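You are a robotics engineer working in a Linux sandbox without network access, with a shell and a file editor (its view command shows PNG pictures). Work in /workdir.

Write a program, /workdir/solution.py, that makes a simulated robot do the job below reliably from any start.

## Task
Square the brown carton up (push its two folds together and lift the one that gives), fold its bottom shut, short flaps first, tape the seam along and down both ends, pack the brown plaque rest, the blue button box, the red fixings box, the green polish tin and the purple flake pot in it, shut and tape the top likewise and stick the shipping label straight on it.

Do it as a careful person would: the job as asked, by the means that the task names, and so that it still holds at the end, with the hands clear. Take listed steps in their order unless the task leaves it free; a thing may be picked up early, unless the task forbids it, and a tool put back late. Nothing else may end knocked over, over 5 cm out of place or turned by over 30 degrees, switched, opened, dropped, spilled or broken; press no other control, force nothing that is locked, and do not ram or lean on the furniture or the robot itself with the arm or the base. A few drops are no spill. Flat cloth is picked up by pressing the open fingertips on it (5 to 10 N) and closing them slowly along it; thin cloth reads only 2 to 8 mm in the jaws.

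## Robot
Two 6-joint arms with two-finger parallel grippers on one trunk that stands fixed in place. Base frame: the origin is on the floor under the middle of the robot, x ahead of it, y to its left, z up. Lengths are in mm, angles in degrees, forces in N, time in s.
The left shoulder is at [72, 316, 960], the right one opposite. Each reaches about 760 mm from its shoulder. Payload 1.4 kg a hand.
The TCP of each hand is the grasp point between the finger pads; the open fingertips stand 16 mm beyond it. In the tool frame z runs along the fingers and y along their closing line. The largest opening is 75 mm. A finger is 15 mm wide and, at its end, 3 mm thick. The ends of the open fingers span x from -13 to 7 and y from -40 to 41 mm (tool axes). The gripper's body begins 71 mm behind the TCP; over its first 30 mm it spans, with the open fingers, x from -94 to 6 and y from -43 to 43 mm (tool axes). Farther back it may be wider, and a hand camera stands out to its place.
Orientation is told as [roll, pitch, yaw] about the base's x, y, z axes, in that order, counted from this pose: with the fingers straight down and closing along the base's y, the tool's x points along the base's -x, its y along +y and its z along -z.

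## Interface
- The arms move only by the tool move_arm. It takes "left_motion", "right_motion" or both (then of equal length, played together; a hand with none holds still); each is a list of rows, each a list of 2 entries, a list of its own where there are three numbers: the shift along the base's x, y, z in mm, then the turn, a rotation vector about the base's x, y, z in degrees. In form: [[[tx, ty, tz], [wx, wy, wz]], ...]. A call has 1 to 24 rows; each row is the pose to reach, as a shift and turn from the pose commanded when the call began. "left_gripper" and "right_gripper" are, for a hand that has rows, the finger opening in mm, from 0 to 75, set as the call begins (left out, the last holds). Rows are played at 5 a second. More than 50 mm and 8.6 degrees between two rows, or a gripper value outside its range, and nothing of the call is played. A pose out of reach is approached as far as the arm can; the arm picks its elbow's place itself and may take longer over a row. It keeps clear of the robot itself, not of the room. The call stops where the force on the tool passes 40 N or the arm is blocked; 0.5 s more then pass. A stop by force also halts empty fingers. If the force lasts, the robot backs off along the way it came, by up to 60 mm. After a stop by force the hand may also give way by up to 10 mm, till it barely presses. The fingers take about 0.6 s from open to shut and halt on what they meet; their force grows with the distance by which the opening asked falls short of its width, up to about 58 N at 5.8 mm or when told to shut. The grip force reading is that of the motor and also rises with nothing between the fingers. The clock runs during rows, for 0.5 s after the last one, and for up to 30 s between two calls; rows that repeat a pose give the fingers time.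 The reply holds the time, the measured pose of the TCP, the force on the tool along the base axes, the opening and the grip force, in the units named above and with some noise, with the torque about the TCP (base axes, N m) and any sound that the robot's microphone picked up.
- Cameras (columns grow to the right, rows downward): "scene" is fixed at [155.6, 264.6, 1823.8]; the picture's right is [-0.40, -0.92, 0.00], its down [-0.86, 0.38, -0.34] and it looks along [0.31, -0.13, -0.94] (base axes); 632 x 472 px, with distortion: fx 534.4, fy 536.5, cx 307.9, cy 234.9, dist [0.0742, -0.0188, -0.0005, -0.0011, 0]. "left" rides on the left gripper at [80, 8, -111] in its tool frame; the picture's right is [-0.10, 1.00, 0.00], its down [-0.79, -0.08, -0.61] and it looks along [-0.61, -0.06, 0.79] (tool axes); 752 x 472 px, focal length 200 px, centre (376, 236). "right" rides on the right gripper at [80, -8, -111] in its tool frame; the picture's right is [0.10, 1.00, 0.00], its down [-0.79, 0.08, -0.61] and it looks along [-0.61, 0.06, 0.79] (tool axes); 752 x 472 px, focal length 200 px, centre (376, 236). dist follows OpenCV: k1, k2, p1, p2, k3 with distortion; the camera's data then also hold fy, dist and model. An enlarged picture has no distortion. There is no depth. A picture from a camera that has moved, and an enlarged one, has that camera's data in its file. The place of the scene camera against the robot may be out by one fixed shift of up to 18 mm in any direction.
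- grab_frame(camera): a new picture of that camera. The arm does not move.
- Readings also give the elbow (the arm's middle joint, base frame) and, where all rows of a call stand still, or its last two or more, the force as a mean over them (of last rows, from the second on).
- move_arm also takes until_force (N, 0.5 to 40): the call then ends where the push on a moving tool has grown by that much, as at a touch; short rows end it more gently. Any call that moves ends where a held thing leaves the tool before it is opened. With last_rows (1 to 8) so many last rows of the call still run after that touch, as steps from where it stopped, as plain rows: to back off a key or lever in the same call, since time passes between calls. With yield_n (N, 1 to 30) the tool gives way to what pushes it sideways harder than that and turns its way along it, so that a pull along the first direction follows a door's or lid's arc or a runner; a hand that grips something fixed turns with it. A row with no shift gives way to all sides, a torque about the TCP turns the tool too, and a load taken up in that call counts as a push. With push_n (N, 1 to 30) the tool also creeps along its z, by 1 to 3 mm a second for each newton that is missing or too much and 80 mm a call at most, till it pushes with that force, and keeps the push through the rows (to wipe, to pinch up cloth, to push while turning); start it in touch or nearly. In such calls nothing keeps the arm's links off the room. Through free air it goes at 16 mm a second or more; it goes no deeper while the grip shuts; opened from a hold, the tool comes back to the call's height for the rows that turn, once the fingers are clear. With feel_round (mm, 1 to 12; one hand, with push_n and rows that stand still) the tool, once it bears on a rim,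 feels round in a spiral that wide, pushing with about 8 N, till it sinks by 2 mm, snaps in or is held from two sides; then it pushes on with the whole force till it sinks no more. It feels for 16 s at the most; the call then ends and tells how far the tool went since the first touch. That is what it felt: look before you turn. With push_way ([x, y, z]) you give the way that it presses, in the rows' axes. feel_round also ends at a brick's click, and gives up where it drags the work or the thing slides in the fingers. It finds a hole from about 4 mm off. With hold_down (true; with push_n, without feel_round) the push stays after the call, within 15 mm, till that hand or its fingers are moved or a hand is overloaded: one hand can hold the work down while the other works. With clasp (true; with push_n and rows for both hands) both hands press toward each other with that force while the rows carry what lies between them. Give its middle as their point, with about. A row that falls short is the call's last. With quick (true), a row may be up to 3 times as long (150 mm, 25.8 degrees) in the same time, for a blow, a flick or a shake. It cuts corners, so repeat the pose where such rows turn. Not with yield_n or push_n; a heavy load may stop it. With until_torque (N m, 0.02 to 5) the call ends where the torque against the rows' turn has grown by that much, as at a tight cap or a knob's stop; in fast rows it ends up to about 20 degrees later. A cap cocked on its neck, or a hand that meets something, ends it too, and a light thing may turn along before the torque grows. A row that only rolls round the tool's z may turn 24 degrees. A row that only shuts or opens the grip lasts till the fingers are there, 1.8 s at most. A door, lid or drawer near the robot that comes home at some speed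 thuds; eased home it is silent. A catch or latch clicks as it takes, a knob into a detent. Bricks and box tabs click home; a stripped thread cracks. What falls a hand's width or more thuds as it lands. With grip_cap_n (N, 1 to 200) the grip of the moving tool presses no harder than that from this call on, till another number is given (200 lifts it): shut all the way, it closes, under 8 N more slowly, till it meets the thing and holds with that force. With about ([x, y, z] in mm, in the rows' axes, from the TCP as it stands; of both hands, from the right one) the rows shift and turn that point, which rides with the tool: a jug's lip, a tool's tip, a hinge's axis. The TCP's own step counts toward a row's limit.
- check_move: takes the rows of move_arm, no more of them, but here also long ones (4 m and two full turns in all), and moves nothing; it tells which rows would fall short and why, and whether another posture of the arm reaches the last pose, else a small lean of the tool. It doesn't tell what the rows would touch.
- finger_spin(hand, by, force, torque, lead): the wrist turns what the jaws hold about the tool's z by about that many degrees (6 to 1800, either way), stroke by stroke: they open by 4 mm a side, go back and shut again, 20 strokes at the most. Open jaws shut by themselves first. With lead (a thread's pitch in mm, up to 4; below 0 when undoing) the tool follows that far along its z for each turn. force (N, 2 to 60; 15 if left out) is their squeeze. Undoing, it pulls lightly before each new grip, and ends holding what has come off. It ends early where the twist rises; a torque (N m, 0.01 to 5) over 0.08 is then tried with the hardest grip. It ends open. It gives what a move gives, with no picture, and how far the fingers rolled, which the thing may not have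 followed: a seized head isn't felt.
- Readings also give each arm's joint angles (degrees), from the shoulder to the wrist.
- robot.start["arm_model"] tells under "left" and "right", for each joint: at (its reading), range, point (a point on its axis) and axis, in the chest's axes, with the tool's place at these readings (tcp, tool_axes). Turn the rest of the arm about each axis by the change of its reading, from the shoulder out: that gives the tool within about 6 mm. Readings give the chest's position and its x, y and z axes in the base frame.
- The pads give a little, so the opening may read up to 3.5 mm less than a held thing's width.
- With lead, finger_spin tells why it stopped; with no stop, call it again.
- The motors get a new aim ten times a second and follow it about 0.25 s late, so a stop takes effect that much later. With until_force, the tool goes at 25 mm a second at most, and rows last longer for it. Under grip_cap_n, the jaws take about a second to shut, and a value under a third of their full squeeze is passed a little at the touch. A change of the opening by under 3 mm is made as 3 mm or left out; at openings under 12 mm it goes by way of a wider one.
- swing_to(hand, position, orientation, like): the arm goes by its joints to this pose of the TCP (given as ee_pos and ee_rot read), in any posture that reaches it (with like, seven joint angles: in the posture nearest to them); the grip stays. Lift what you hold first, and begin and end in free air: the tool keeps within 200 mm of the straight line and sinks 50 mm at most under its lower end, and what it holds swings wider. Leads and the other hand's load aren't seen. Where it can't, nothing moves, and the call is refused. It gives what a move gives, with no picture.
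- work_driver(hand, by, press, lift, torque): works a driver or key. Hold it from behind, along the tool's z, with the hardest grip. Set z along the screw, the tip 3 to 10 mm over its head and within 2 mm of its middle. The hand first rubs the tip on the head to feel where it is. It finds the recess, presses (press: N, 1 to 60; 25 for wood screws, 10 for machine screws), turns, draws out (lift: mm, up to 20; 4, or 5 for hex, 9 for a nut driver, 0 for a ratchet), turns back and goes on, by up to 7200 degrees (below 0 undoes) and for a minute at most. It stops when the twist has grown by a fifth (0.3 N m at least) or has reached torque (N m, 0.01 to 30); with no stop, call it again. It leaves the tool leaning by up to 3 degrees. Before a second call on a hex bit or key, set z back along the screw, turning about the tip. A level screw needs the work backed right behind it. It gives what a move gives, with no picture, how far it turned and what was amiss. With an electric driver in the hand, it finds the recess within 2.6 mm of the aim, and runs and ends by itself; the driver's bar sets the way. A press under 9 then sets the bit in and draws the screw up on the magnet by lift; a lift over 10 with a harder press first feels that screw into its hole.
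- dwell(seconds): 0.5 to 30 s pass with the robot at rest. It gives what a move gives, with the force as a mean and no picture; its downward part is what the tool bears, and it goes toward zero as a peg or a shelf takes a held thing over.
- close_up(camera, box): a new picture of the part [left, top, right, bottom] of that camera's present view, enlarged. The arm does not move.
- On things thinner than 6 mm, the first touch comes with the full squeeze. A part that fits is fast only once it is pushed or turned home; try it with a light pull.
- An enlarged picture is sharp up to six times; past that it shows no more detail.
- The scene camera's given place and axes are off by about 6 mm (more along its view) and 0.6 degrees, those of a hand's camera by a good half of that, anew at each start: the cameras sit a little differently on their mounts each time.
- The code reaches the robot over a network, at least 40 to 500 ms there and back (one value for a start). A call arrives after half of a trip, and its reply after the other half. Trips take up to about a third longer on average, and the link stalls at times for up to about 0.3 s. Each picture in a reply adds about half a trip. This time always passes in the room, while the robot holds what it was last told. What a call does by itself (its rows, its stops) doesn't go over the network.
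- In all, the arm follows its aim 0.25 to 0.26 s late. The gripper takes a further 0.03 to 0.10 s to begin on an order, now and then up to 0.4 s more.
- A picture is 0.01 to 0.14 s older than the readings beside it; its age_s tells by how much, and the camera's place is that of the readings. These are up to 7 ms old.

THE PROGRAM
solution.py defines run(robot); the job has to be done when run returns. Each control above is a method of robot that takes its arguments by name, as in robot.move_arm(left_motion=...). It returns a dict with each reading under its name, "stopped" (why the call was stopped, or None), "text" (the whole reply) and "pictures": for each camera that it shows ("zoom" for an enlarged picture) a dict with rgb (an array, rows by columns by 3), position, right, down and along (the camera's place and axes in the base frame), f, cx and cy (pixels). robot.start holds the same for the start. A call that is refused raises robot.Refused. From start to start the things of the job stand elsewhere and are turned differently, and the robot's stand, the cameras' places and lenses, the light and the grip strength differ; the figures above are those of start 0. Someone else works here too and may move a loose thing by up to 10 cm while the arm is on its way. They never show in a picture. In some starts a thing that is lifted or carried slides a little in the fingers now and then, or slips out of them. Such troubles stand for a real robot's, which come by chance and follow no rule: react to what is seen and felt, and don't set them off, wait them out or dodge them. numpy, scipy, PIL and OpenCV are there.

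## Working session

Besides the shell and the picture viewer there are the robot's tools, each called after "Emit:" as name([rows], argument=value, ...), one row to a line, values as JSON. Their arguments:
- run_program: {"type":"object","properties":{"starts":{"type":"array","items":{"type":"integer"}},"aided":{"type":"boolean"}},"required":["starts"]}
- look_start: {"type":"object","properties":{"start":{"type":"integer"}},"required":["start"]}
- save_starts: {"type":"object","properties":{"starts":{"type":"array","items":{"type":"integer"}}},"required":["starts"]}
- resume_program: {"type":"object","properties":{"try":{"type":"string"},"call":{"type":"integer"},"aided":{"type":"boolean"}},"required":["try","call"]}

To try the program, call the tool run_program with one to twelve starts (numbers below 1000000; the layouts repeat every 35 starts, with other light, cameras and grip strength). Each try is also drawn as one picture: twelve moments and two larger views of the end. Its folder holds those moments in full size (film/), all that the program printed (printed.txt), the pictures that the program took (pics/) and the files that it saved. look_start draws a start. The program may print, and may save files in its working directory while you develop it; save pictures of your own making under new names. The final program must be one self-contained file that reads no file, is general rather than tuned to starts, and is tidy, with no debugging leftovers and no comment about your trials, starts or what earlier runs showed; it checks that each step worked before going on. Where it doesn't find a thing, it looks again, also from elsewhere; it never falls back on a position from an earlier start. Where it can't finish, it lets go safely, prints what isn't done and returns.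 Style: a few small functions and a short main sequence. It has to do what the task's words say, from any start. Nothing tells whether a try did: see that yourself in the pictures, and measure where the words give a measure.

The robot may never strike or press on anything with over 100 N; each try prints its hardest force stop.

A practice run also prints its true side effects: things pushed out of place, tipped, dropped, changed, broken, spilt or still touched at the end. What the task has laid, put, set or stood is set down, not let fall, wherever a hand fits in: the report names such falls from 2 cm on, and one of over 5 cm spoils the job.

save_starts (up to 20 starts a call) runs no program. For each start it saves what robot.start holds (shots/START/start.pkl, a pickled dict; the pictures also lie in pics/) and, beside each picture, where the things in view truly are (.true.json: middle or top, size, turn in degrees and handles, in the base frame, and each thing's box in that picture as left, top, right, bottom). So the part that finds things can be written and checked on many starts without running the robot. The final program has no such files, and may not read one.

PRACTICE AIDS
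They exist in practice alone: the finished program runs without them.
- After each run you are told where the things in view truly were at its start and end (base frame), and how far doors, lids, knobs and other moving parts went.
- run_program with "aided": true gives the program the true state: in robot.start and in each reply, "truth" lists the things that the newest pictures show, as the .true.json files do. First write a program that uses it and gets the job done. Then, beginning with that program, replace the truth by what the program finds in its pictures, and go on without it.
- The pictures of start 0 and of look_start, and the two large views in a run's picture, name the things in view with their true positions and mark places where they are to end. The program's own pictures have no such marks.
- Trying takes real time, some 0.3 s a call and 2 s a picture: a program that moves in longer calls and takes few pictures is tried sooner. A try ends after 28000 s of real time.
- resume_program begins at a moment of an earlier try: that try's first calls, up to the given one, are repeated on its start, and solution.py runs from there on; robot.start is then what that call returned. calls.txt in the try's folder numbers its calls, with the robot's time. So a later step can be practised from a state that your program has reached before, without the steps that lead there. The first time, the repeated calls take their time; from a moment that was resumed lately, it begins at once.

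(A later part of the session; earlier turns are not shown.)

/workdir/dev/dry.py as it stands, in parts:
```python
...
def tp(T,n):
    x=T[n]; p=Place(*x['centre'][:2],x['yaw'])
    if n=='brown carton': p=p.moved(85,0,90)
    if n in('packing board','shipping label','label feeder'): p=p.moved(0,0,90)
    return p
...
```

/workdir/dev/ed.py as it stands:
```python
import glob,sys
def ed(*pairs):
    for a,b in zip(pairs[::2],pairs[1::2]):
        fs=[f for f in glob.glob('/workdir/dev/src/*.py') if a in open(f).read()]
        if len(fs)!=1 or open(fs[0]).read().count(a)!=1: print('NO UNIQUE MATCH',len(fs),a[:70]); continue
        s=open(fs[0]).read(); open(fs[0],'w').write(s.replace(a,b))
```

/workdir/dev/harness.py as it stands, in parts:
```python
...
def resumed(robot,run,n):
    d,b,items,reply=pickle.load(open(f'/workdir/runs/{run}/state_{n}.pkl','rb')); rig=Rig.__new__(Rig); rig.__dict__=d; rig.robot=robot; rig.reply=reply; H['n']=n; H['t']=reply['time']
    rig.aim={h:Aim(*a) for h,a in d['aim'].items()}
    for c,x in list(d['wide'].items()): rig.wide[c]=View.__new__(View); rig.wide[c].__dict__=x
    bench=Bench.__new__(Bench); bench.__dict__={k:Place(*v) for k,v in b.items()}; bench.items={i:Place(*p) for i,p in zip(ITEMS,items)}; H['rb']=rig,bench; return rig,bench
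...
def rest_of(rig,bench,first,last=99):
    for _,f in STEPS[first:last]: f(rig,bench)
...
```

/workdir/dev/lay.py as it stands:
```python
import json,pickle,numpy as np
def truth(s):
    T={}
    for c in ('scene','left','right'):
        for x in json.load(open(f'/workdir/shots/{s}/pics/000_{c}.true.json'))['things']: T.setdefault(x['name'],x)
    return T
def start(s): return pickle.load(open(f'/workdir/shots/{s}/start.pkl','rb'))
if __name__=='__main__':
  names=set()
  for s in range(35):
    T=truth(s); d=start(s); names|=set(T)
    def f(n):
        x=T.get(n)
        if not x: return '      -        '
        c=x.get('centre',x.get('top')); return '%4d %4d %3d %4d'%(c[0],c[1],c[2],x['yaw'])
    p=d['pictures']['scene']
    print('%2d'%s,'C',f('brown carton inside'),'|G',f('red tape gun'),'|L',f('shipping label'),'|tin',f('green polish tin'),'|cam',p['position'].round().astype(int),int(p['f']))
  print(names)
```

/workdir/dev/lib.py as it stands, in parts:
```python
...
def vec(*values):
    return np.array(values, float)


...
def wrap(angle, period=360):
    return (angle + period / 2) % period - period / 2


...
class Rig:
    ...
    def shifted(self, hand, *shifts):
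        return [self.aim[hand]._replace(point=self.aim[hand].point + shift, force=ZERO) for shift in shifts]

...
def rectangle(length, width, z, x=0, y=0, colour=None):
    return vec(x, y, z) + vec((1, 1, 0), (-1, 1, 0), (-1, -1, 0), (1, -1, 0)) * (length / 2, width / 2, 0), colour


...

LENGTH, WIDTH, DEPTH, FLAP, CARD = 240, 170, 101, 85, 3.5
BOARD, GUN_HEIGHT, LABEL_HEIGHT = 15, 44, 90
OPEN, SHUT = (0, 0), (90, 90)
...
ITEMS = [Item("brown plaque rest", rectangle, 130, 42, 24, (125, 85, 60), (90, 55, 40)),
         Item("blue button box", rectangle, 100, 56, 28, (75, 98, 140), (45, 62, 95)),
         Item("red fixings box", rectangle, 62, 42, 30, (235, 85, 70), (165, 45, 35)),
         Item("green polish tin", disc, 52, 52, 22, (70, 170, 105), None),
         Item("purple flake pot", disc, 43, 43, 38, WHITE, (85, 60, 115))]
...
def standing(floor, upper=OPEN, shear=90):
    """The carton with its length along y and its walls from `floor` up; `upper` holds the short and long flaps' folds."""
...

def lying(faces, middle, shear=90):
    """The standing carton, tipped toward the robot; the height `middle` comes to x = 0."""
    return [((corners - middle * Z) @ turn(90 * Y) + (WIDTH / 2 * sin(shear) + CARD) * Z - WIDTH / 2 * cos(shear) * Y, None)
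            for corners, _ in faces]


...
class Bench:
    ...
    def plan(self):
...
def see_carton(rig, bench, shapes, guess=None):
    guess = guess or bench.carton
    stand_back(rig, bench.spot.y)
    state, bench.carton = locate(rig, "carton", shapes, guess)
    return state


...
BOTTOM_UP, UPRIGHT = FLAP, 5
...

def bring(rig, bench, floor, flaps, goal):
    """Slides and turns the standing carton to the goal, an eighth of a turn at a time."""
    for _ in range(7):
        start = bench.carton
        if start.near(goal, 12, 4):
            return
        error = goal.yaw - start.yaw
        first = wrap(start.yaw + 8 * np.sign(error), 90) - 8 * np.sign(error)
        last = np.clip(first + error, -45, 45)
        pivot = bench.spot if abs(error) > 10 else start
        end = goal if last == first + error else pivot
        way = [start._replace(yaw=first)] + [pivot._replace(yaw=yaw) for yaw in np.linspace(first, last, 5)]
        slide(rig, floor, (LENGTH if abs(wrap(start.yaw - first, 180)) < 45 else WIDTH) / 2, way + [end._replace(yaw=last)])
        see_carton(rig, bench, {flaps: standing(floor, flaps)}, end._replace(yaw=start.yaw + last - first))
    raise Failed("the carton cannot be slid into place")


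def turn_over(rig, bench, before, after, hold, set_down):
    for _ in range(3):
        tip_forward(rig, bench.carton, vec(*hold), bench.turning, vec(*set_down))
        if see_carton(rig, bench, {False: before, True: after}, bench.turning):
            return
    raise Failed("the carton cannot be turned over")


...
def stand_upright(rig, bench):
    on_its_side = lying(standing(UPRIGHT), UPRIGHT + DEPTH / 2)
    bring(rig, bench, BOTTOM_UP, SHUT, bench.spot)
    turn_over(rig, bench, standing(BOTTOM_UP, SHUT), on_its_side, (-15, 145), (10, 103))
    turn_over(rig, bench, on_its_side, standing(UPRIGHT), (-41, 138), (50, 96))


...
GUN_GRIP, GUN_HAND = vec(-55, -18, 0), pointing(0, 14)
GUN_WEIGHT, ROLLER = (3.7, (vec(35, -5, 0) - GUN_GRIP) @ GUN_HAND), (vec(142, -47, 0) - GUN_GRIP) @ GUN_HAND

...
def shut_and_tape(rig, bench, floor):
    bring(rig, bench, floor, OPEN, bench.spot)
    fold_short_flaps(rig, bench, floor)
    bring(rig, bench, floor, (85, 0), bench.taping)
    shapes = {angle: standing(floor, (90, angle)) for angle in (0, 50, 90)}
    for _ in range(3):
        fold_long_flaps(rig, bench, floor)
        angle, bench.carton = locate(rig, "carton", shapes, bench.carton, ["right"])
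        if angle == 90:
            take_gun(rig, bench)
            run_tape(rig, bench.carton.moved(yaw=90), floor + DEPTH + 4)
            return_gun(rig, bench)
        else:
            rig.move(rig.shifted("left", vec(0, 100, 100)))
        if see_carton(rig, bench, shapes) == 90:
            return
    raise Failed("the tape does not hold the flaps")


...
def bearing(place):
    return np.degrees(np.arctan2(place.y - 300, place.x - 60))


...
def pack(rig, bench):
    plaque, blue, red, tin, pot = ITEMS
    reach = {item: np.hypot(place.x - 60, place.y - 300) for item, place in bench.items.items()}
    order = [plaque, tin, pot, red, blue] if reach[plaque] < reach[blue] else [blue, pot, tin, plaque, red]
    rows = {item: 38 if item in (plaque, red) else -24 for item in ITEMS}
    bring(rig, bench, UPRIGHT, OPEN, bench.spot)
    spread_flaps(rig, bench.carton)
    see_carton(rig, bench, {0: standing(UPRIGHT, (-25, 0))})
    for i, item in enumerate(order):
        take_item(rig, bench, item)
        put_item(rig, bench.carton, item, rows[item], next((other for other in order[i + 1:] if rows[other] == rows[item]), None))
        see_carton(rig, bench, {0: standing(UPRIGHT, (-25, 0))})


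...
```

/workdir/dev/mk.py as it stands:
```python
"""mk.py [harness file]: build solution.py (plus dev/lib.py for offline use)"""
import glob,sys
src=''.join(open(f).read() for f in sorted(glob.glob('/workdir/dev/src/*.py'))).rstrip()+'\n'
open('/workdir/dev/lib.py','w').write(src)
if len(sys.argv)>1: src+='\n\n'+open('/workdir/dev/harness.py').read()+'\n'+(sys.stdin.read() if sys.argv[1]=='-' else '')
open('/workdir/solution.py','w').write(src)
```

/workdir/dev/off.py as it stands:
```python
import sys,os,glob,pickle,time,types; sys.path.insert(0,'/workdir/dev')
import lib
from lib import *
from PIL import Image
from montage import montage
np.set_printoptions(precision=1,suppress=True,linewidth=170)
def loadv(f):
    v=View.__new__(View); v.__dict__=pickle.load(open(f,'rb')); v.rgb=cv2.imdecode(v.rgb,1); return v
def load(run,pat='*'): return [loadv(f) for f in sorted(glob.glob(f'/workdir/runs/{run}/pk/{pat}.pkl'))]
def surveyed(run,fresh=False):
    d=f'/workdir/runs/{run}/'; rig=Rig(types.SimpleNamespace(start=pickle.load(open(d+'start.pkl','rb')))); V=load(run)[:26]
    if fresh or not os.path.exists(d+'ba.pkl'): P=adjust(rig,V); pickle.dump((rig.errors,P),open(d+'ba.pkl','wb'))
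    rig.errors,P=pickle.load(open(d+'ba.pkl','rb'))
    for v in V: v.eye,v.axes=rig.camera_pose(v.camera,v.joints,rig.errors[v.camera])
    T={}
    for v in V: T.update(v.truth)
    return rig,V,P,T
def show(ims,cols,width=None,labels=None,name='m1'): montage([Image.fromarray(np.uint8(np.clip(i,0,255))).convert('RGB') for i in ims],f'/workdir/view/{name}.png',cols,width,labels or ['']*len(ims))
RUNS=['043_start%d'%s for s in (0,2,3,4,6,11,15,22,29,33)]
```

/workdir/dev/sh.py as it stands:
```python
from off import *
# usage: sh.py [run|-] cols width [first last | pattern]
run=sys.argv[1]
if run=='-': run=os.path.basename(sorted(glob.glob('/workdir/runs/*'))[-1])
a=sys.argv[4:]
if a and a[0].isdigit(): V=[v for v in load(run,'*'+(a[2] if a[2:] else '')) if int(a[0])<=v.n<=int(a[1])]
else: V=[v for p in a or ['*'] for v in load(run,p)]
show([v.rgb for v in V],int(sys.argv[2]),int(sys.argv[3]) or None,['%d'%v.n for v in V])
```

```bash
cd /workdir/dev; python mk.py - <<'E'
def main(robot):
    rig,bench=resumed(robot,'044_start29',77); bench.plan(); rest_of(rig,bench,1)
E
```

```text
(no output)
```

Emit:
resume_program(try="044_start29", call=77, aided=true)

```text
start 29: the program ran to its end; ended at 439 s after 90 calls; force stops 0; side effects: none; picture: runs/051_start29/film.png
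truly, at the start (base frame, mm): brown carton middle [428.0, 80.0, 742.0], turned -85.0 degrees; brown plaque rest middle [417.0, 469.0, 767.0], turned 58.0 degrees; brown carton inside top [383.0, 76.0, 828.0], turned -85.0 degrees; blue button box middle [598.0, 305.0, 769.0], turned 58.0 degrees; red fixings box middle [570.0, 422.0, 770.0], turned 58.0 degrees; green polish tin middle [460.0, 396.0, 766.0], turned 58.0 degrees; purple flake pot middle [512.0, 334.0, 774.0], turned 58.0 degrees; shipping label middle [463.0, -480.0, 830.0], turned -92.0 degrees; label feeder middle [489.0, -481.0, 792.0], turned -92.0 degrees; packing board middle [510.0, -410.0, 747.0], turned -92.0 degrees; red tape gun middle [511.0, -325.0, 784.0], turned -2.0 degrees; brown carton right bottom flap middle [357.0, -133.0, 745.0], turned to -0.0 degrees (shut 90.0, open 0.0); brown carton back bottom flap middle [350.0, -98.0, 752.0], turned to 0.0 degrees (shut 90.0, open 0.0); brown carton right wall middle [447.0, -125.0, 745.0], turned to 2.0 degrees (shut 90.0, open 0.0); brown carton back wall middle [444.0, -89.0, 752.0], turned to 178.0 degrees (shut 90.0, open 0.0); order board middle [522.0, 392.0, 747.0], turned 58.0 degrees
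truly, at the end (base frame, mm): brown carton middle [387.0, 48.0, 876.0], turned -164.0 degrees; brown plaque rest middle [417.0, 469.0, 767.0], turned 58.0 degrees; brown carton inside top [410.0, -36.0, 921.0], turned -164.0 degrees; blue button box middle [598.0, 305.0, 769.0], turned 58.0 degrees; red fixings box middle [570.0, 422.0, 770.0], turned 58.0 degrees; green polish tin middle [460.0, 396.0, 766.0], turned 58.0 degrees; purple flake pot middle [512.0, 334.0, 774.0], turned 58.0 degrees; shipping label middle [463.0, -480.0, 830.0], turned -92.0 degrees; brown carton right bottom flap middle [334.0, -57.0, 923.0], turned to 90.0 degrees (shut 90.0, open 0.0); brown carton back wall middle [433.0, -119.0, 876.0], turned to 90.1 degrees (shut 90.0, open 0.0); brown carton back bottom flap middle [422.0, -78.0, 927.0], turned to 90.2 degrees (shut 90.0, open 0.0); brown carton right wall middle [293.0, -69.0, 876.0], turned to 89.9 degrees (shut 90.0, open 0.0); brown carton front bottom flap middle [398.0, 6.0, 927.0], turned to 90.3 degrees (shut 90.0, open 0.0); brown carton back top flap middle [433.0, -120.0, 783.0], turned to -0.5 degrees (shut 90.0, open 0.0); red tape gun middle [510.0, -323.0, 784.0], turned -4.0 degrees; brown carton right top flap middle [293.0, -68.0, 787.0], turned to -0.0 degrees (shut 90.0, open 0.0)
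truly, parts that move: brown carton right bottom flap turns from 90 (shut) to 0 (open) degrees: -0 at the start, -0 to 139.9 on the way, 90 at the end; brown carton back bottom flap turns from 90 (shut) to 0 (open) degrees: 0 at the start, 0 to 90.3 on the way, 90.2 at the end; brown carton right wall turns from 90 (shut) to 0 (open) degrees: 2 at the start, 2 to 90.8 on the way, 89.9 at the end; brown carton back wall turns from 90 (shut) to 0 (open) degrees: 178 at the start, 89.2 to 178 on the way, 90.1 at the end; brown carton left bottom flap turns from 90 (shut) to 0 (open) degrees: -0 at the start, -0 to 142.2 on the way, 90 at the end; brown carton left wall turns from 90 (shut) to 0 (open) degrees: 90.5 at the start, 89.4 to 90.8 on the way, 89.9 at the end; brown carton right top flap turns from 90 (shut) to 0 (open) degrees: -0 at the start, -0 to -0 on the way, -0 at the end; brown carton left top flap turns from 90 (shut) to 0 (open) degrees: 0.6 at the start, 0.5 to 0.6 on the way, 0.5 at the end
```

```bash
cd /workdir; ./L 'SEE|==|NOTE|EXC' | cut -c1-190
```

```text
## 051_start29
== 77 t199 real 1 stand_bottom_up
== 77 t199 real 1 turn_over
SEE 87 t221 carton True [411.7  10.3   0.3] off [1.7 0.  0.3] s0.82 cpu2 true [417   0 876] yaw -92 tilt 90 rw90
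== 87 t221 real 37 shut_bottom
== 87 t221 real 37 bring
== 87 t221 real 37 fold_short_flaps
SEE 95 t257 carton 85 [410.6  11.4  -0.5] off [-1.1  1.1 -0.8] s0.83 cpu3 true [416   0 876] yaw -92 tilt 90 lb86 rb85 rw89
== 95 t257 real 108 bring
SEE 102 t273 carton (85, 0) [410.   -1.7 -44.2] off [ 0.  -1.7  0.8] s0.94 cpu1 true [413 -11 876] yaw -136 tilt 90 lb86 rb85 rw90
SEE 109 t288 carton (85, 0) [408.3 -52.7 -74.3] off [-1.7  2.3  2.7] s0.97 cpu1 true [413 -66 876] yaw -165 tilt 90 lb86 rb85 rw89
== 109 t288 real 164 fold_long_flaps
SEE 116 t311 carton 90 [408.3 -53.8 -74.3] off [ 0.  -1.1  0. ] s0.92 cpu2 true [412 -65 876] yaw -165 tilt 90 bb90 bt2 fb89 ft-1 lb90 rb90 rw89
== 116 t311 real 214 take_gun
SEE 119 t316 tape gun lying [ 509.1 -309.4   -0.6] off [-1.2 -1.2  1.7] s1.78 cpu2
  NOTE 126 ['heard: rip']
  NOTE 127 ['heard: rip']
  NOTE 128 ['heard: rip']
  NOTE 129 ['heard: rip, rip, rip']
  NOTE 131 ['heard: rip, rip, snap']
== 133 t359 real 335 return_gun
SEE 143 t374 carton 50 [407.2 -52.1 -74. ] off [-1.1  1.7  0.3] s1.01 cpu3 true [412 -64 876] yaw -165 tilt 90 bb90 bt1 fb90 lb90 rb90 rw89
== 143 t374 real 370 fold_long_flaps
SEE 150 t398 carton 50 [408.9 -59.5 -73.4] off [ 1.7 -7.4  0.6] s0.66 cpu2 true [414 -71 876] yaw -165 tilt 90 bb90 bt6 fb90 ft-4 lb90 rb90 rw89
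SEE 155 t406 carton 50 [405.6 -46.  -73.4] off [-3.3 13.5  0. ] s0.91 cpu3 true [411 -57 876] yaw -165 tilt 90 bb90 fb90 lb90 rb90 rw89
== 155 t406 real 439 fold_long_flaps
SEE 162 t430 carton 50 [406.2 -48.2 -74.2] off [ 0.6 -2.3 -0.8] s0.67 cpu2 true [412 -62 876] yaw -165 tilt 90 bb90 bt3 fb90 ft-1 lb90 rb90 rw89
SEE 167 t438 carton 50 [405.1 -24.6 -72.8] off [-1.1 23.6  1.4] s0.82 cpu3 true [410 -35 876] yaw -164 tilt 90 bb90 fb90 rb90 rw89
EXC Failed('the tape does not hold the flaps') ['run:1210', 'main:1215', 'rest_of:1207', 'g:1202', 'shut_bottom:995', 'shut_and_tape:991']
== 167 t438 real 504 end
11:03:42
```

```bash
cd /workdir; grep -E '^    \. (1[01][0-9]|12[0-9]|13[0-9]|8[0-9]|9[0-9]) ' runs/051_start29/log.txt | cut -c7-150; cd dev; python sh.py - 3 500 141 143
```

```text
80 t211 tip_forward:822 l [461 129 163] e[ 1 -4 -3] F[-3  8 -1] w44 r [ 460 -108  161] e[ 0  5 -5] F[-4 -8  0] w44
81 t213 tip_forward:824 l [457 129 139] e[-3 -5  3] F[0 9 3] w44 r [ 456 -108  136] e[-4  5  0] F[ 0 -9  3] w44
82 t214 tip_forward:825 l [463 142 146] e[ 3 -2  0] F[-2  0 -1] w44 r [ 464 -119  146] e[4 4 0] F[ 1 -1 -1] w44
83 t216 tip_forward:826 l [460 193 211] e[ 0  5 -5] F[4 0 0] w44 r [ 459 -167  210] e[-1  1 -6] F[ 4 -1  1] w44
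84 t221 stand_back:506 l [318 287 290] e[-2 -3  0] F[2 1 1] w44 r [ 319 -288  291] e[-1  2  1] F[ 2 -1  2] w44
88 t226 fold_short_flaps:893 l [410 166 232] e[-1  4 -3] F[4 0 0] w0 r [ 413 -144  232] e[ 1 -2 -3] F[ 3 -2  0] w0
89 t230 fold_short_flaps:894 l [412  93 139] e[ 1 -4 -2] F[-2  0  1] w0 r [413 -70 139] e[ 1  6 -1] F[-2  1  1] w0
90 t252 fold_short_flaps:895
91 t255 fold_short_flaps:896 l [413 168 272] e[2 2 0] F[-4  0 -2] w0 r [ 417 -147  269] e[ 5 -2 -3] F[-4  1 -1] w0
92 t257 stand_back:506 l [316 287 292] e[-4 -3  2] F[2 0 1] w0 r [ 319 -290  289] e[-1  0 -1] F[ 1 -1  1] w0
96 t264 slide:836 l [407 159 118] e[-5  4 -2] F[-1 -1  1] w0 r [ 404 -135  115] e[-5 -3 -5] F[0 0 1] w0
97 t268 slide:837 l [497  89 116] e[-1  2 -4] F[7 1 0] w0 r [320 -86 117] e[-3  1 -3] F[-1 -2  2] w0
98 t270 slide:838 l [530 119 177] e[-3 -4 -3] F[ 1  1 -2] w0 r [ 296 -115  187] e[9 8 7] F[ 0  1 -1] w0
99 t273 stand_back:506 l [319 286 290] e[-1 -4  0] F[2 0 1] w0 r [ 321 -293  289] e[ 1 -3 -1] F[-1  1 -2] w0
103 t280 slide:836 l [328  79 114] e[-4  5 -6] F[ 0 -1  2] w0 r [487 -80 120] e[-1 -3  0] F[-3  0  1] w0
104 t283 slide:837 l [387  31 121] e[-3  0  1] F[0 0 2] w0 r [ 432 -143  117] e[ 2 -2 -3] F[-1  0  0] w0
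105 t284 slide:838 l [385  75 184] e[ 6 -5  4] F[ 1  0 -2] w0 r [ 446 -187  179] e[ 5  3 -1] F[ 0  0 -1] w0
106 t288 stand_back:506 l [324 287 291] e[ 4 -3  1] F[3 0 2] w0 r [ 322 -288  290] e[2 2 0] F[ 2 -1  2] w0
110 t293 fold_long_flaps:912 l [375  48 243] e[-5  1 -2] F[-2  1  1] w0 r [ 436 -154  242] e[ 0 -2 -3] F[-4  0 -2] w0
111 t296 fold_long_flaps:913 l [394 -26 188] e[-7  0 -3] F[-2  1 11] w0 r [411 -79 187] e[-5  0 -5] F[ 0 -1  7] w0
112 t305 fold_long_flaps:914
113 t307 fold_long_flaps:915 l [398 -64 184] e[-3 -1 -8] F[ 1  4 17] w0
114 t311 fold_long_flaps:916 r [ 321 -339  293] e[1 4 3] F[ 2 -1  1] w0
117 t316 take_gun:930 r [ 455 -323  216] e[1 1 2] F[-2 -1 -1] w55
120 t321 take_gun:933 r [ 454 -325   46] e[0 2 2] F[-1  0  1] w55
121 t323 take_gun:934 r [ 454 -326   46] e[0 1 2] F[-3  0  4] w22
122 t325 take_gun:936 r [ 462 -328  249] e[ 8 -1  5] F[-2  1 -6] w22
123 t329 run_tape:962 r [ 566 -237  234] e[  2 -12  -1] F[-4  2 -6] w22
124 t331 run_tape:963 r [555 -13 237] e[-3 -1  7] F[-6  1 -7] w22
125 t333 run_tape:964 l [399 -66 185] e[-2 -1 -7] F[-1  2 15] w0 r [554 -11 150] e[-1  2 10] F[-5  0 -6] w22
126 t337 run_tape:965 l [405 -61 185] e[ 4  3 -7] F[-5 -1 14] w0 r [537 -16 185] e[-1  1  5] F[-1  3 -5] w22
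127 t341 run_tape:966 l [400 -67 185] e[-1 -2 -7] F[ 1  4 16] w0 r [470 -38 202] e[14  2  0] F[ 5 -1  2] w22
128 t343 run_tape:967 l [381 -10 185] e[-4 -1 -7] F[-1  3 16] w0
129 t349 run_tape:968 l [381 -10 185] e[-4 -2 -7] F[-1  3 16] w0 r [272 -95 180] e[-1 -4  4] F[-1  0 -4] w22
130 t350 run_tape:968 l [381 -10 185] e[-4 -2 -7] F[-1  3 16] w0 r [272 -95 172] e[-2 -4 -4] F[-1  0 -4] w22
131 t354 run_tape:970 l [377 -15 183] e[-8 -7 -9] F[ 7  6 16] w0 r [282 -85 143] e[ 4  5 13] F[-12  -2   0] w22
132 t356 run_tape:971 l [381 -11 185] e[-4 -3 -7] F[-1  2 15] w0 r [261 -96 218] e[ 3  0 -2] F[ 0  0 -6] w22
133 t359 run_tape:972 l [390  93 269] e[ 5  2 -3] F[ 0 -1 -1] w0 r [ 561 -232  237] e[-3 -6  2] F[-3  2 -6] w22
134 t362 return_gun:942 r [ 453 -319  249] e[-2  5  5] F[ 6  0 -3] w22
135 t364 return_gun:943 r [ 448 -320   74] e[-7  4  5] F[ 0  0 -4] w22
136 t365 return_gun:944 r [ 456 -321   54] e[1 3 8] F[-1  0 -3] w22
137 t366 return_gun:946 r [ 452 -324   47] e[-2  0  3] F[-3  1  3] w22
138 t369 return_gun:947 r [ 452 -323   46] e[-3  1  2] F[0 0 0] w55
139 t371 return_gun:948 r [ 462 -324  210] e[ 7  0 -4] F[ 0  0 -1] w55
```

View /workdir/view/m1.png

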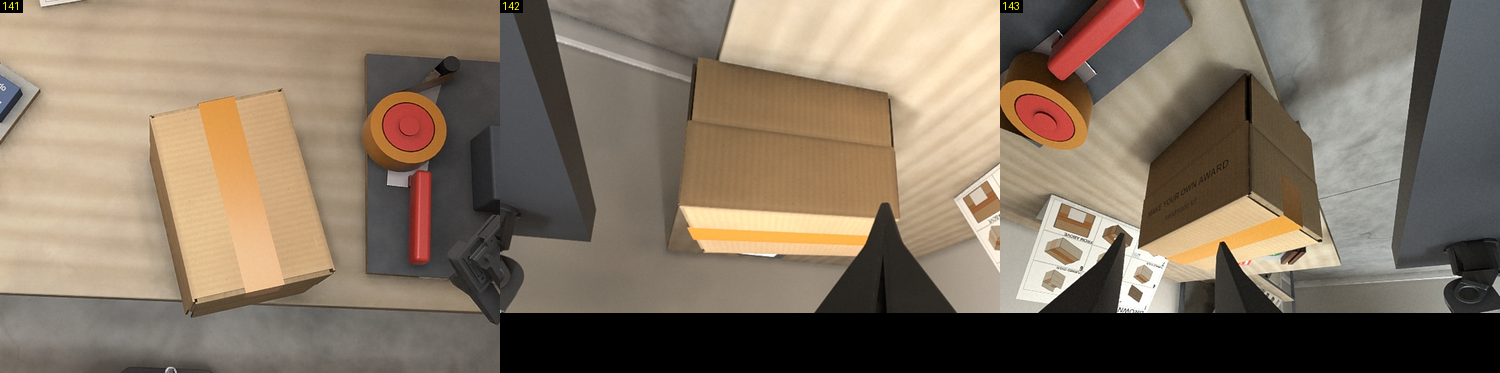

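```bash
cd /workdir/dev; python - <<'E'
from ed import ed
ed('''def lying(faces''','''def taped(floor):
    return standing(floor, SHUT) + [rectangle(TAPE, LENGTH + 2 * CARD, floor + DEPTH + CARD)]


def lying(faces''',
"LENGTH, WIDTH, DEPTH, FLAP, CARD = 240, 170, 101, 85, 3.5","LENGTH, WIDTH, DEPTH, FLAP, CARD, TAPE = 240, 170, 101, 85, 3.5, 48",
"def bring(rig, bench, floor, flaps, goal):","def bring(rig, bench, floor, faces, goal):",
"{flaps: standing(floor, flaps)}, end","{0: faces}, end",
"bring(rig, bench, BOTTOM_UP, SHUT, bench.spot)","bring(rig, bench, BOTTOM_UP, taped(BOTTOM_UP), bench.turning)",
"turn_over(rig, bench, standing(BOTTOM_UP, SHUT)","turn_over(rig, bench, taped(BOTTOM_UP)",
"bring(rig, bench, floor, OPEN, bench.spot)","bring(rig, bench, floor, standing(floor), bench.spot)",
"bring(rig, bench, floor, (85, 0), bench.taping)","bring(rig, bench, floor, standing(floor, (85, 0)), bench.taping)",
"bring(rig, bench, UPRIGHT, OPEN, bench.spot)","bring(rig, bench, UPRIGHT, standing(UPRIGHT), bench.spot)",
"""rig.shifted("left", vec(0, 100, 100)))
        if see_carton(rig, bench, shapes) == 90:""","""rig.shifted("left", 30 * Z, vec(0, 100, 100)))
        if see_carton(rig, bench, {**shapes, "taped": taped(floor)}) == "taped":""",
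"(3.7, (vec(35","(3.2, (vec(35")
E
python mk.py - <<'E'
def main(robot):
    rig,bench=resumed(robot,'051_start29',143); floor=BOTTOM_UP
    see_carton(rig, bench, {**{angle: standing(floor, (90, angle)) for angle in (0, 50, 90)}, "taped": taped(floor)})
    rest_of(rig,bench,3)
E
```

```text
(no output)
```

Emit:
resume_program(try="051_start29", call=143, aided=true)

```text
start 29: the program ran to its end; ended at 666 s after 148 calls; force stops 0; side effects: none; picture: runs/052_start29/film.png
truly, at the start (base frame, mm): brown carton middle [428.0, 80.0, 742.0], turned -85.0 degrees; brown plaque rest middle [417.0, 469.0, 767.0], turned 58.0 degrees; brown carton inside top [383.0, 76.0, 828.0], turned -85.0 degrees; blue button box middle [598.0, 305.0, 769.0], turned 58.0 degrees; red fixings box middle [570.0, 422.0, 770.0], turned 58.0 degrees; green polish tin middle [460.0, 396.0, 766.0], turned 58.0 degrees; purple flake pot middle [512.0, 334.0, 774.0], turned 58.0 degrees; shipping label middle [463.0, -480.0, 830.0], turned -92.0 degrees; label feeder middle [489.0, -481.0, 792.0], turned -92.0 degrees; packing board middle [510.0, -410.0, 747.0], turned -92.0 degrees; red tape gun middle [511.0, -325.0, 784.0], turned -2.0 degrees; brown carton right bottom flap middle [357.0, -133.0, 745.0], turned to -0.0 degrees (shut 90.0, open 0.0); brown carton back bottom flap middle [350.0, -98.0, 752.0], turned to 0.0 degrees (shut 90.0, open 0.0); brown carton right wall middle [447.0, -125.0, 745.0], turned to 2.0 degrees (shut 90.0, open 0.0); brown carton back wall middle [444.0, -89.0, 752.0], turned to 178.0 degrees (shut 90.0, open 0.0); order board middle [522.0, 392.0, 747.0], turned 58.0 degrees
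truly, at the end (base frame, mm): brown carton middle [514.0, 83.0, 792.0], turned -96.0 degrees; brown plaque rest middle [462.0, 57.0, 759.0], turned -94.0 degrees; brown carton inside top [427.0, 92.0, 748.0], turned -96.0 degrees; blue button box middle [499.0, 303.0, 769.0], turned 53.0 degrees; red fixings box middle [455.0, 6.0, 786.0], turned -93.0 degrees; green polish tin middle [404.0, 104.0, 754.0], turned -48.0 degrees; purple flake pot middle [399.0, 55.0, 768.0], turned -7.0 degrees; shipping label middle [463.0, -480.0, 830.0], turned -92.0 degrees; brown carton left wall middle [440.0, 213.0, 792.0], turned to 89.9 degrees (shut 90.0, open 0.0); brown carton left top flap middle [442.0, 230.0, 879.0], turned to -22.9 degrees (shut 90.0, open 0.0); order board middle [522.0, 392.0, 747.0], turned 58.0 degrees; brown carton left bottom flap middle [436.0, 170.0, 745.0], turned to 89.8 degrees (shut 90.0, open 0.0); brown carton front bottom flap middle [471.0, 88.0, 742.0], turned to 90.1 degrees (shut 90.0, open 0.0); brown carton back bottom flap middle [384.0, 97.0, 742.0], turned to 90.0 degrees (shut 90.0, open 0.0); brown carton front top flap middle [513.0, 83.0, 886.0], turned to 0.7 degrees (shut 90.0, open 0.0); brown carton back wall middle [341.0, 102.0, 792.0], turned to 90.1 degrees (shut 90.0, open 0.0)
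truly, parts that move: brown carton right bottom flap turns from 90 (shut) to 0 (open) degrees: -0 at the start, -0 to 139.9 on the way, 89.8 at the end; brown carton back bottom flap turns from 90 (shut) to 0 (open) degrees: 0 at the start, 0 to 90.3 on the way, 90 at the end; brown carton right wall turns from 90 (shut) to 0 (open) degrees: 2 at the start, 2 to 90.8 on the way, 89.9 at the end; brown carton back wall turns from 90 (shut) to 0 (open) degrees: 178 at the start, 89.2 to 178 on the way, 90.1 at the end; brown carton left bottom flap turns from 90 (shut) to 0 (open) degrees: -0 at the start, -0 to 142.2 on the way, 89.8 at the end; brown carton left wall turns from 90 (shut) to 0 (open) degrees: 90.5 at the start, 89.4 to 90.8 on the way, 89.9 at the end; brown carton right top flap turns from 90 (shut) to 0 (open) degrees: -0 at the start, -62.7 to -0 on the way, -30.8 at the end; brown carton left top flap turns from 90 (shut) to 0 (open) degrees: 0.6 at the start, -62.6 to 0.6 on the way, -22.9 at the end
```

```bash
cd /workdir; ./L 'SEE|==|NOTE|EXC' | cut -c1-190
```

```text
## 052_start29
SEE 147 t376 carton taped [407.8 -52.7 -73.7] off [ 0.6 -0.6  0.3] s1.18 cpu3 true [412 -64 876] yaw -165 tilt 90 bb90 bt1 fb90 lb90 rb90 rw89
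== 147 t376 real 369 stand_upright
== 147 t376 real 369 bring
SEE 154 t392 carton 0 [410.    1.7 -45.3] off [ 0.   1.7 -0.3] s1.09 cpu1 true [414  -9 876] yaw -137 tilt 90 bb90 fb90 lb90 rb90 rw89
SEE 161 t407 carton 0 [411.7  10.9   2.2] off [1.7 0.6 2.2] s0.99 cpu1 true [416  -1 876] yaw -90 tilt 90 bb90 fb90 lb90 rb90 rw89
== 161 t407 real 416 turn_over
SEE 171 t430 carton True [415.1  11.5   0. ] off [5.1 1.2 0. ] s0.73 cpu2 true [420   0 828] yaw -92 tilt 180 lb90 rb90 rw89
== 171 t430 real 451 turn_over
SEE 181 t454 carton True [407.7  11.5  -0.3] off [-2.3  1.2 -0.3] s0.75 cpu2 true [414   0 792] yaw -92 tilt 90 bt1 rw89
== 181 t454 real 494 pack
== 181 t454 real 494 bring
SEE 188 t467 carton 0 [407.1  13.8  -0.1] off [-0.6  2.3  0.2] s0.61 cpu1 true [415   1 792] yaw -92 tilt 90 bt1 lt-30 rt-30 rw89
== 188 t467 real 517 take_item
SEE 191 t472 brown plaque rest 0 [397.1 479.4  59.5] off [0.6 1.2 0.7] s1.59 cpu1 true [417.0, 469.0, 767.0] yaw 58.0 tilt 0
  NOTE 199 ["left hand out of reach, approached as far as the arm can: row 1 (row 1: the arm can't take that pose from this posture; short by 0.0 mm and 4.0 degrees)"]
SEE 206 t504 carton 0 [409.4  56.6  -0.1] off [ 2.3 42.9  0. ] s0.68 cpu1 true [419  44 792] yaw -92 tilt 90 bt1 lb89 lt-30 rt-30
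== 206 t504 real 587 take_item
SEE 209 t509 green polish tin 0 [441.9 406.4   0. ] off [0.6 2.3 0. ] s1.47 cpu0 true [460.0, 396.0, 766.0] yaw 58.0 tilt 0
SEE 222 t535 carton 0 [409.4  53.2  -0.1] off [ 0.  -3.5  0. ] s0.68 cpu1 true [419  44 792] yaw -92 tilt 90 bt1 lb89 lt-30 rt-30
== 222 t535 real 642 take_item
SEE 225 t540 purple flake pot 0 [496.7 346.6   0. ] off [1.7 1.7 0. ] s1.85 cpu1 true [512.0, 334.0, 774.0] yaw 58.0 tilt 0
  NOTE 233 ["left hand out of reach, approached as far as the arm can: row 1 (row 1: the arm can't take that pose from this posture; short by 0.0 mm and 4.0 degrees)"]
SEE 240 t570 carton 0 [411.7 100.5  -3. ] off [ 2.3 47.4 -3. ] s0.74 cpu1 true [423  91 792] yaw -94 tilt 90 bt1 lb89 lt-30 rt-30
== 240 t570 real 707 take_item
SEE 243 t575 red fixings box 0 [550.6 435.3  60.7] off [3.9 0.5 3.4] s1.70 cpu1 true [570.0, 422.0, 770.0] yaw 58.0 tilt 0
SEE 256 t603 carton 0 [416.2 102.8  -4.7] off [ 4.5  2.3 -1.6] s0.69 cpu1 true [427  93 792] yaw -96 tilt 90 bt1 lb89 lt-30 rt-30
== 256 t603 real 774 take_item
SEE 259 t608 blue button box 0 [582.4 320.   59.4] off [4.4 1.8 0.8] s1.34 cpu1 true [598.0, 305.0, 769.0] yaw 58.0 tilt 0
SEE 264 t617 blue button box 0 [571.7 317.1  59.4] off [-10.7  -2.9   0. ] s1.26 cpu1 true [585.0, 305.0, 769.0] yaw 58.0 tilt 0
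SEE 269 t626 blue button box 0 [558.8 315.9  58. ] off [-12.9  -1.2  -1.4] s1.35 cpu1 true [572.0, 305.0, 769.0] yaw 57.0 tilt 0
SEE 274 t634 blue button box 0 [552.6 318.7  57.2] off [-6.2  2.8 -0.8] s1.41 cpu1 true [564.0, 304.0, 769.0] yaw 56.0 tilt 0
SEE 279 t643 blue button box 0 [542.  318.1  56.4] off [-10.7  -0.6  -0.8] s1.23 cpu1 true [551.0, 304.0, 769.0] yaw 55.0 tilt 0
SEE 284 t651 blue button box 0 [526.8 318.1  55.6] off [-15.1   0.   -0.8] s1.33 cpu1 true [537.0, 304.0, 769.0] yaw 54.0 tilt 0
SEE 289 t660 blue button box 0 [504.2 314.1  54.1] off [-22.6  -4.1  -1.6] s1.36 cpu1 true [518.0, 304.0, 769.0] yaw 53.0 tilt 0
EXC Failed('the blue button box cannot be gripped') ['run:1214', 'main:1221', 'rest_of:1211', 'g:1206', 'pack:1107', 'g:1206', 'take_item:1079']
== 291 t666 real 882 end
11:19:40
```

```bash
cd /workdir; grep -E '^    \. (19[2-9]|20[0-2]|21[0-8]|22[6-9]|23[0-5]|24[4-9]|25[0-2]|26[01]) ' runs/052_start29/log.txt | cut -c7-150; cd dev; python sh.py - 3 480 '159*' '160*' '161*' '204*' '238*' '254*'
```

```text
192 t477 take_item:1073 l [389 476  80] e[-8 -3  0] F[0 0 2] w66
193 t479 take_item:1074 l [394 478  22] e[-3 -2  2] F[0 1 2] w66
194 t482 take_item:1075 l [396 478  21] e[-1 -2  1] F[1 1 2] w42
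195 t484 put_item:1090 l [404 480 229] e[ 7  1 -1] F[ 1  0 -1] w42
196 t488 put_item:1091 l [421 -28 237] e[ 1 -2  0] F[-4  3 -3] w42
197 t491 put_item:1092 l [443 -20  58] e[-2  6 -4] F[-3  2 -1] w42
198 t494 put_item:1093 l [448  31  14] e[  3 -14   2] F[ 0 -2  2] w42
199 t496 put_item:1094 l [449  29  16] e[  4 -16   4] F[0 0 0] w51
200 t499 put_item:1095 l [423  40 236] e[ 3 -5 -1] F[-4  2 -1] w51
201 t502 stand_back:506 l [318 290 287] e[-2  0 -3] F[2 1 1] w51 r [ 319 -290  289] e[-1  0 -1] F[0 0 0] w0
210 t513 take_item:1073 l [438 402  76] e[-4 -5 -4] F[-1  1  1] w75
211 t514 take_item:1074 l [434 403  18] e[-8 -4 -2] F[-6 -3 11] w74
212 t518 take_item:1075 l [441 406  19] e[-1  0 -1] F[-2  0  1] w53
213 t520 put_item:1090 l [449 410 234] e[7 3 4] F[ 0  1 -1] w53
214 t523 put_item:1091 l [402 -10 237] e[0 1 0] F[-4  1 -3] w53
215 t525 put_item:1092 l [384  -7  62] e[-2  4  0] F[1 1 1] w53
216 t528 put_item:1093 l [386  40  14] e[ 0 -7  2] F[-3  1  3] w53
217 t530 put_item:1094 l [386  43  14] e[ 0 -3  2] F[0 0 1] w61
218 t533 put_item:1095 l [406  43 238] e[ 4 -3  1] F[-3  2 -1] w61
226 t544 take_item:1073 l [490 343  85] e[-7 -3  5] F[0 1 1] w67
227 t546 take_item:1074 l [494 346  22] e[-2 -1  2] F[-1  0  2] w67
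228 t549 take_item:1075 l [496 345  23] e[-1 -2  3] F[0 1 1] w42
229 t551 put_item:1090 l [507 345 231] e[10 -1  1] F[ 1  0 -1] w42
230 t554 put_item:1091 l [404 -10 239] e[2 1 2] F[-4  2 -2] w42
231 t557 put_item:1092 l [378  -7  63] e[-7  4  1] F[-1  1  1] w42
232 t561 put_item:1093 l [389  69  16] e[  4 -14   4] F[-2  0  4] w42
233 t562 put_item:1094 l [390  68  16] e[  5 -15   4] F[ 1 -2  0] w52
234 t565 put_item:1095 l [407  80 237] e[ 5 -3  0] F[-2  2  0] w52
235 t568 stand_back:506 l [320 289 289] e[ 0 -1 -1] F[1 0 2] w52 r [ 320 -291  290] e[ 0 -1  0] F[0 1 0] w0
244 t580 take_item:1073 l [545 435  82] e[-5  0  2] F[0 0 1] w66
245 t581 take_item:1074 l [551 433  21] e[ 0 -2  1] F[0 0 1] w66
246 t585 take_item:1075 l [552 434  21] e[ 1 -1  1] F[-4  0  0] w42
247 t587 put_item:1090 l [559 437 232] e[8 2 2] F[-1  1 -2] w42
248 t591 put_item:1091 l [419  34 230] e[-2  5 -7] F[ 4 -2  0] w42
249 t594 put_item:1092 l [439  32  57] e[-6  4 -5] F[-3  2  0] w42
250 t596 put_item:1093 l [446  15  30] e[  0 -13  18] F[-4 10 25] w45
251 t598 put_item:1094 l [449  24  16] e[ 3 -3  4] F[ 1 -1  2] w51
252 t600 put_item:1095 l [425  24 240] e[ 4 -4  3] F[ 0  0 -1] w51
260 t612 draw_nearer:1052 l [578 321  60] e[-5  1  2] F[0 0 2] w30
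261 t615 draw_nearer:1053 l [533 318  55] e[ 1  0 -3] F[ 1  1 -2] w30
```

View /workdir/view/m1.png

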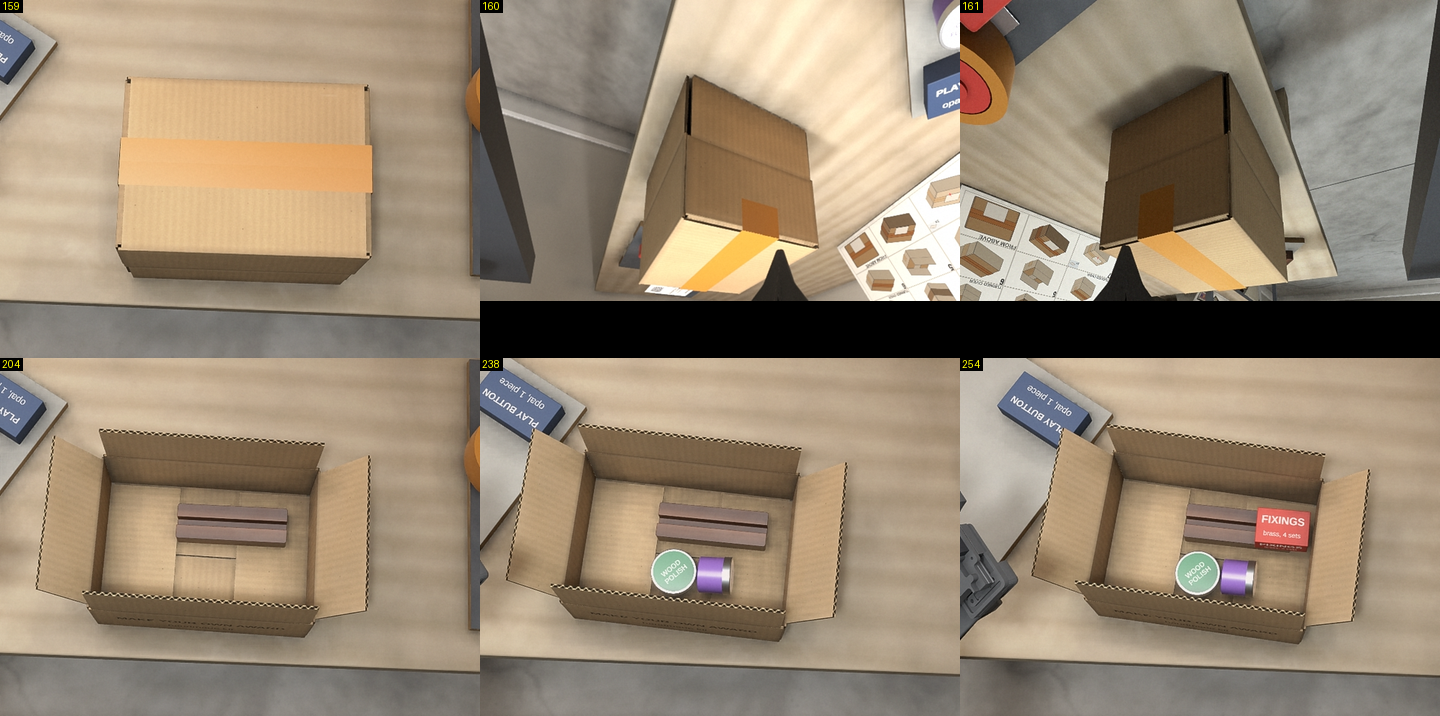

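```bash
cd /workdir/dev; python - <<'E'
import sys; sys.argv=['x']
from dry import *
for n in range(35):
    T=lay.truth(n); o=''
    for i in ITEMS:
        p=tp(T,i.name); o+=' | %s %3d %3d r%d %s'%(i.name[:2],p.x,p.y,np.hypot(p.x-60,p.y-300),'%3d'%wrap(p.yaw-bearing(p),180) if i.outline is rectangle else '')
    print('%2d'%n,o)
E
```

```text
 0  | br 454 527 r454  37 | bl 656 390 r602  58 | re 612 502 r587  46 | gr 507 460 r474  | pu 567 407 r518 
 1  | br 583 495 r558 -40 | bl 457 286 r397 -17 | re 567 336 r508 -24 | gr 519 439 r479  | pu 469 375 r415 
 2  | br 500 488 r478 -49 | bl 353 293 r293 -24 | re 467 331 r408 -30 | gr 431 439 r396  | pu 374 381 r324 
 3  | br 475 249 r418   6 | bl 526 488 r502 -22 | re 439 405 r393 -16 | gr 517 323 r457  | pu 544 399 r494 
 4  | br 735 409 r683  79 | bl 496 458 r463  69 | re 580 372 r524  81 | gr 661 450 r619  | pu 585 477 r554 
 5  | br 603 349 r545  73 | bl 376 438 r344  55 | re 443 339 r384  73 | gr 537 402 r487  | pu 466 441 r429 
 6  | br 486 492 r467  18 | bl 619 287 r559  44 | re 622 407 r572  32 | gr 509 410 r462  | pu 544 337 r485 
 7  | br 417 362 r362 -55 | bl 620 497 r593 -65 | re 500 499 r482 -70 | gr 498 385 r446  | pu 571 421 r525 
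 8  | br 615 543 r605 -28 | bl 551 307 r491  -5 | re 642 385 r588 -13 | gr 569 471 r536  | pu 538 397 r487 
 9  | br 536 378 r482  75 | bl 771 310 r711  84 | re 694 403 r642  75 | gr 607 331 r547  | pu 681 299 r621 
10  | br 594 568 r597  10 | bl 701 349 r642  32 | re 719 468 r680  22 | gr 607 484 r577  | pu 633 407 r582 
11  | br 567 569 r573 -14 | bl 576 324 r516  10 | re 640 426 r593   0 | gr 545 487 r519  | pu 537 406 r488 
12  | br 504 271 r444 -45 | bl 715 393 r661 -57 | re 595 402 r544 -59 | gr 587 290 r527  | pu 661 321 r601 
13  | br 408 269 r349 -81 | bl 650 236 r593 -80 | re 561 317 r501 -88 | gr 485 233 r430  | pu 563 212 r510 
14  | br 433 152 r401  13 | bl 513 383 r460 -18 | re 416 311 r356  -9 | gr 483 220 r430  | pu 520 293 r460 
15  | br 645 355 r587  88 | bl 403 382 r352  80 | re 494 303 r434 -86 | gr 567 389 r514  | pu 489 408 r442 
16  | br 467 515 r460   6 | bl 564 291 r504  35 | re 587 409 r538  22 | gr 476 431 r436  | pu 498 353 r441 
17  | br 453 349 r396  89 | bl 697 335 r637 -86 | re 601 408 r551  85 | gr 532 319 r472  | pu 612 304 r552 
18  | br 525 314 r465   4 | bl 544 557 r548 -21 | re 468 463 r439 -15 | gr 557 393 r505  | pu 573 472 r541 
19  | br 364 461 r344   5 | bl 458 236 r403  42 | re 483 353 r426  25 | gr 372 377 r321  | pu 393 298 r333 
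20  | br 615 378 r560 -82 | bl 371 358 r316 -85 | re 476 299 r416 -74 | gr 532 397 r481  | pu 451 401 r403 
21  | br 446 360 r390 -60 | bl 663 472 r627 -67 | re 544 487 r518 -73 | gr 530 374 r475  | pu 606 402 r555 
22  | br 563 353 r505  52 | bl 379 514 r384  25 | re 409 398 r362  43 | gr 519 426 r475  | pu 465 486 r445 
23  | br 495 509 r482  12 | bl 607 292 r547  38 | re 621 411 r571  26 | gr 509 425 r466  | pu 537 349 r479 
24  | br 649 192 r598   7 | bl 706 429 r658 -14 | re 617 348 r559  -7 | gr 693 265 r633  | pu 722 340 r663 
25  | br 419 534 r428  27 | bl 606 378 r551  52 | re 573 493 r548  40 | gr 464 463 r435  | pu 519 403 r470 
26  | br 452 500 r440  36 | bl 649 356 r591  58 | re 609 469 r574  46 | gr 502 432 r461  | pu 561 376 r506 
27  | br 429 443 r395 -86 | bl 666 504 r639 -83 | re 553 545 r550  88 | gr 514 439 r474  | pu 594 448 r554 
28  | br 539 311 r479 -34 | bl 707 488 r673 -49 | re 589 463 r553 -50 | gr 613 352 r555  | pu 676 404 r624 
29  | br 417 469 r394  32 | bl 598 305 r538  57 | re 570 422 r524  44 | gr 460 396 r411  | pu 512 334 r453 
30  | br 627 360 r570  38 | bl 489 561 r502  13 | re 489 441 r451  26 | gr 602 441 r560  | pu 565 513 r548 
31  | br 409 523 r414   8 | bl 533 312 r473  39 | re 541 432 r498  25 | gr 428 440 r393  | pu 460 366 r405 
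32  | br 462 581 r490   0 | bl 560 357 r503  27 | re 582 475 r550  15 | gr 471 497 r455  | pu 494 419 r450 
33  | br 574 560 r576 -80 | bl 353 456 r331 -82 | re 472 436 r433 -72 | gr 490 548 r496  | pu 413 523 r417 
34  | br 386 360 r331 -66 | bl 610 457 r571 -71 | re 492 480 r468 -78 | gr 470 369 r415  | pu 548 391 r496 
```

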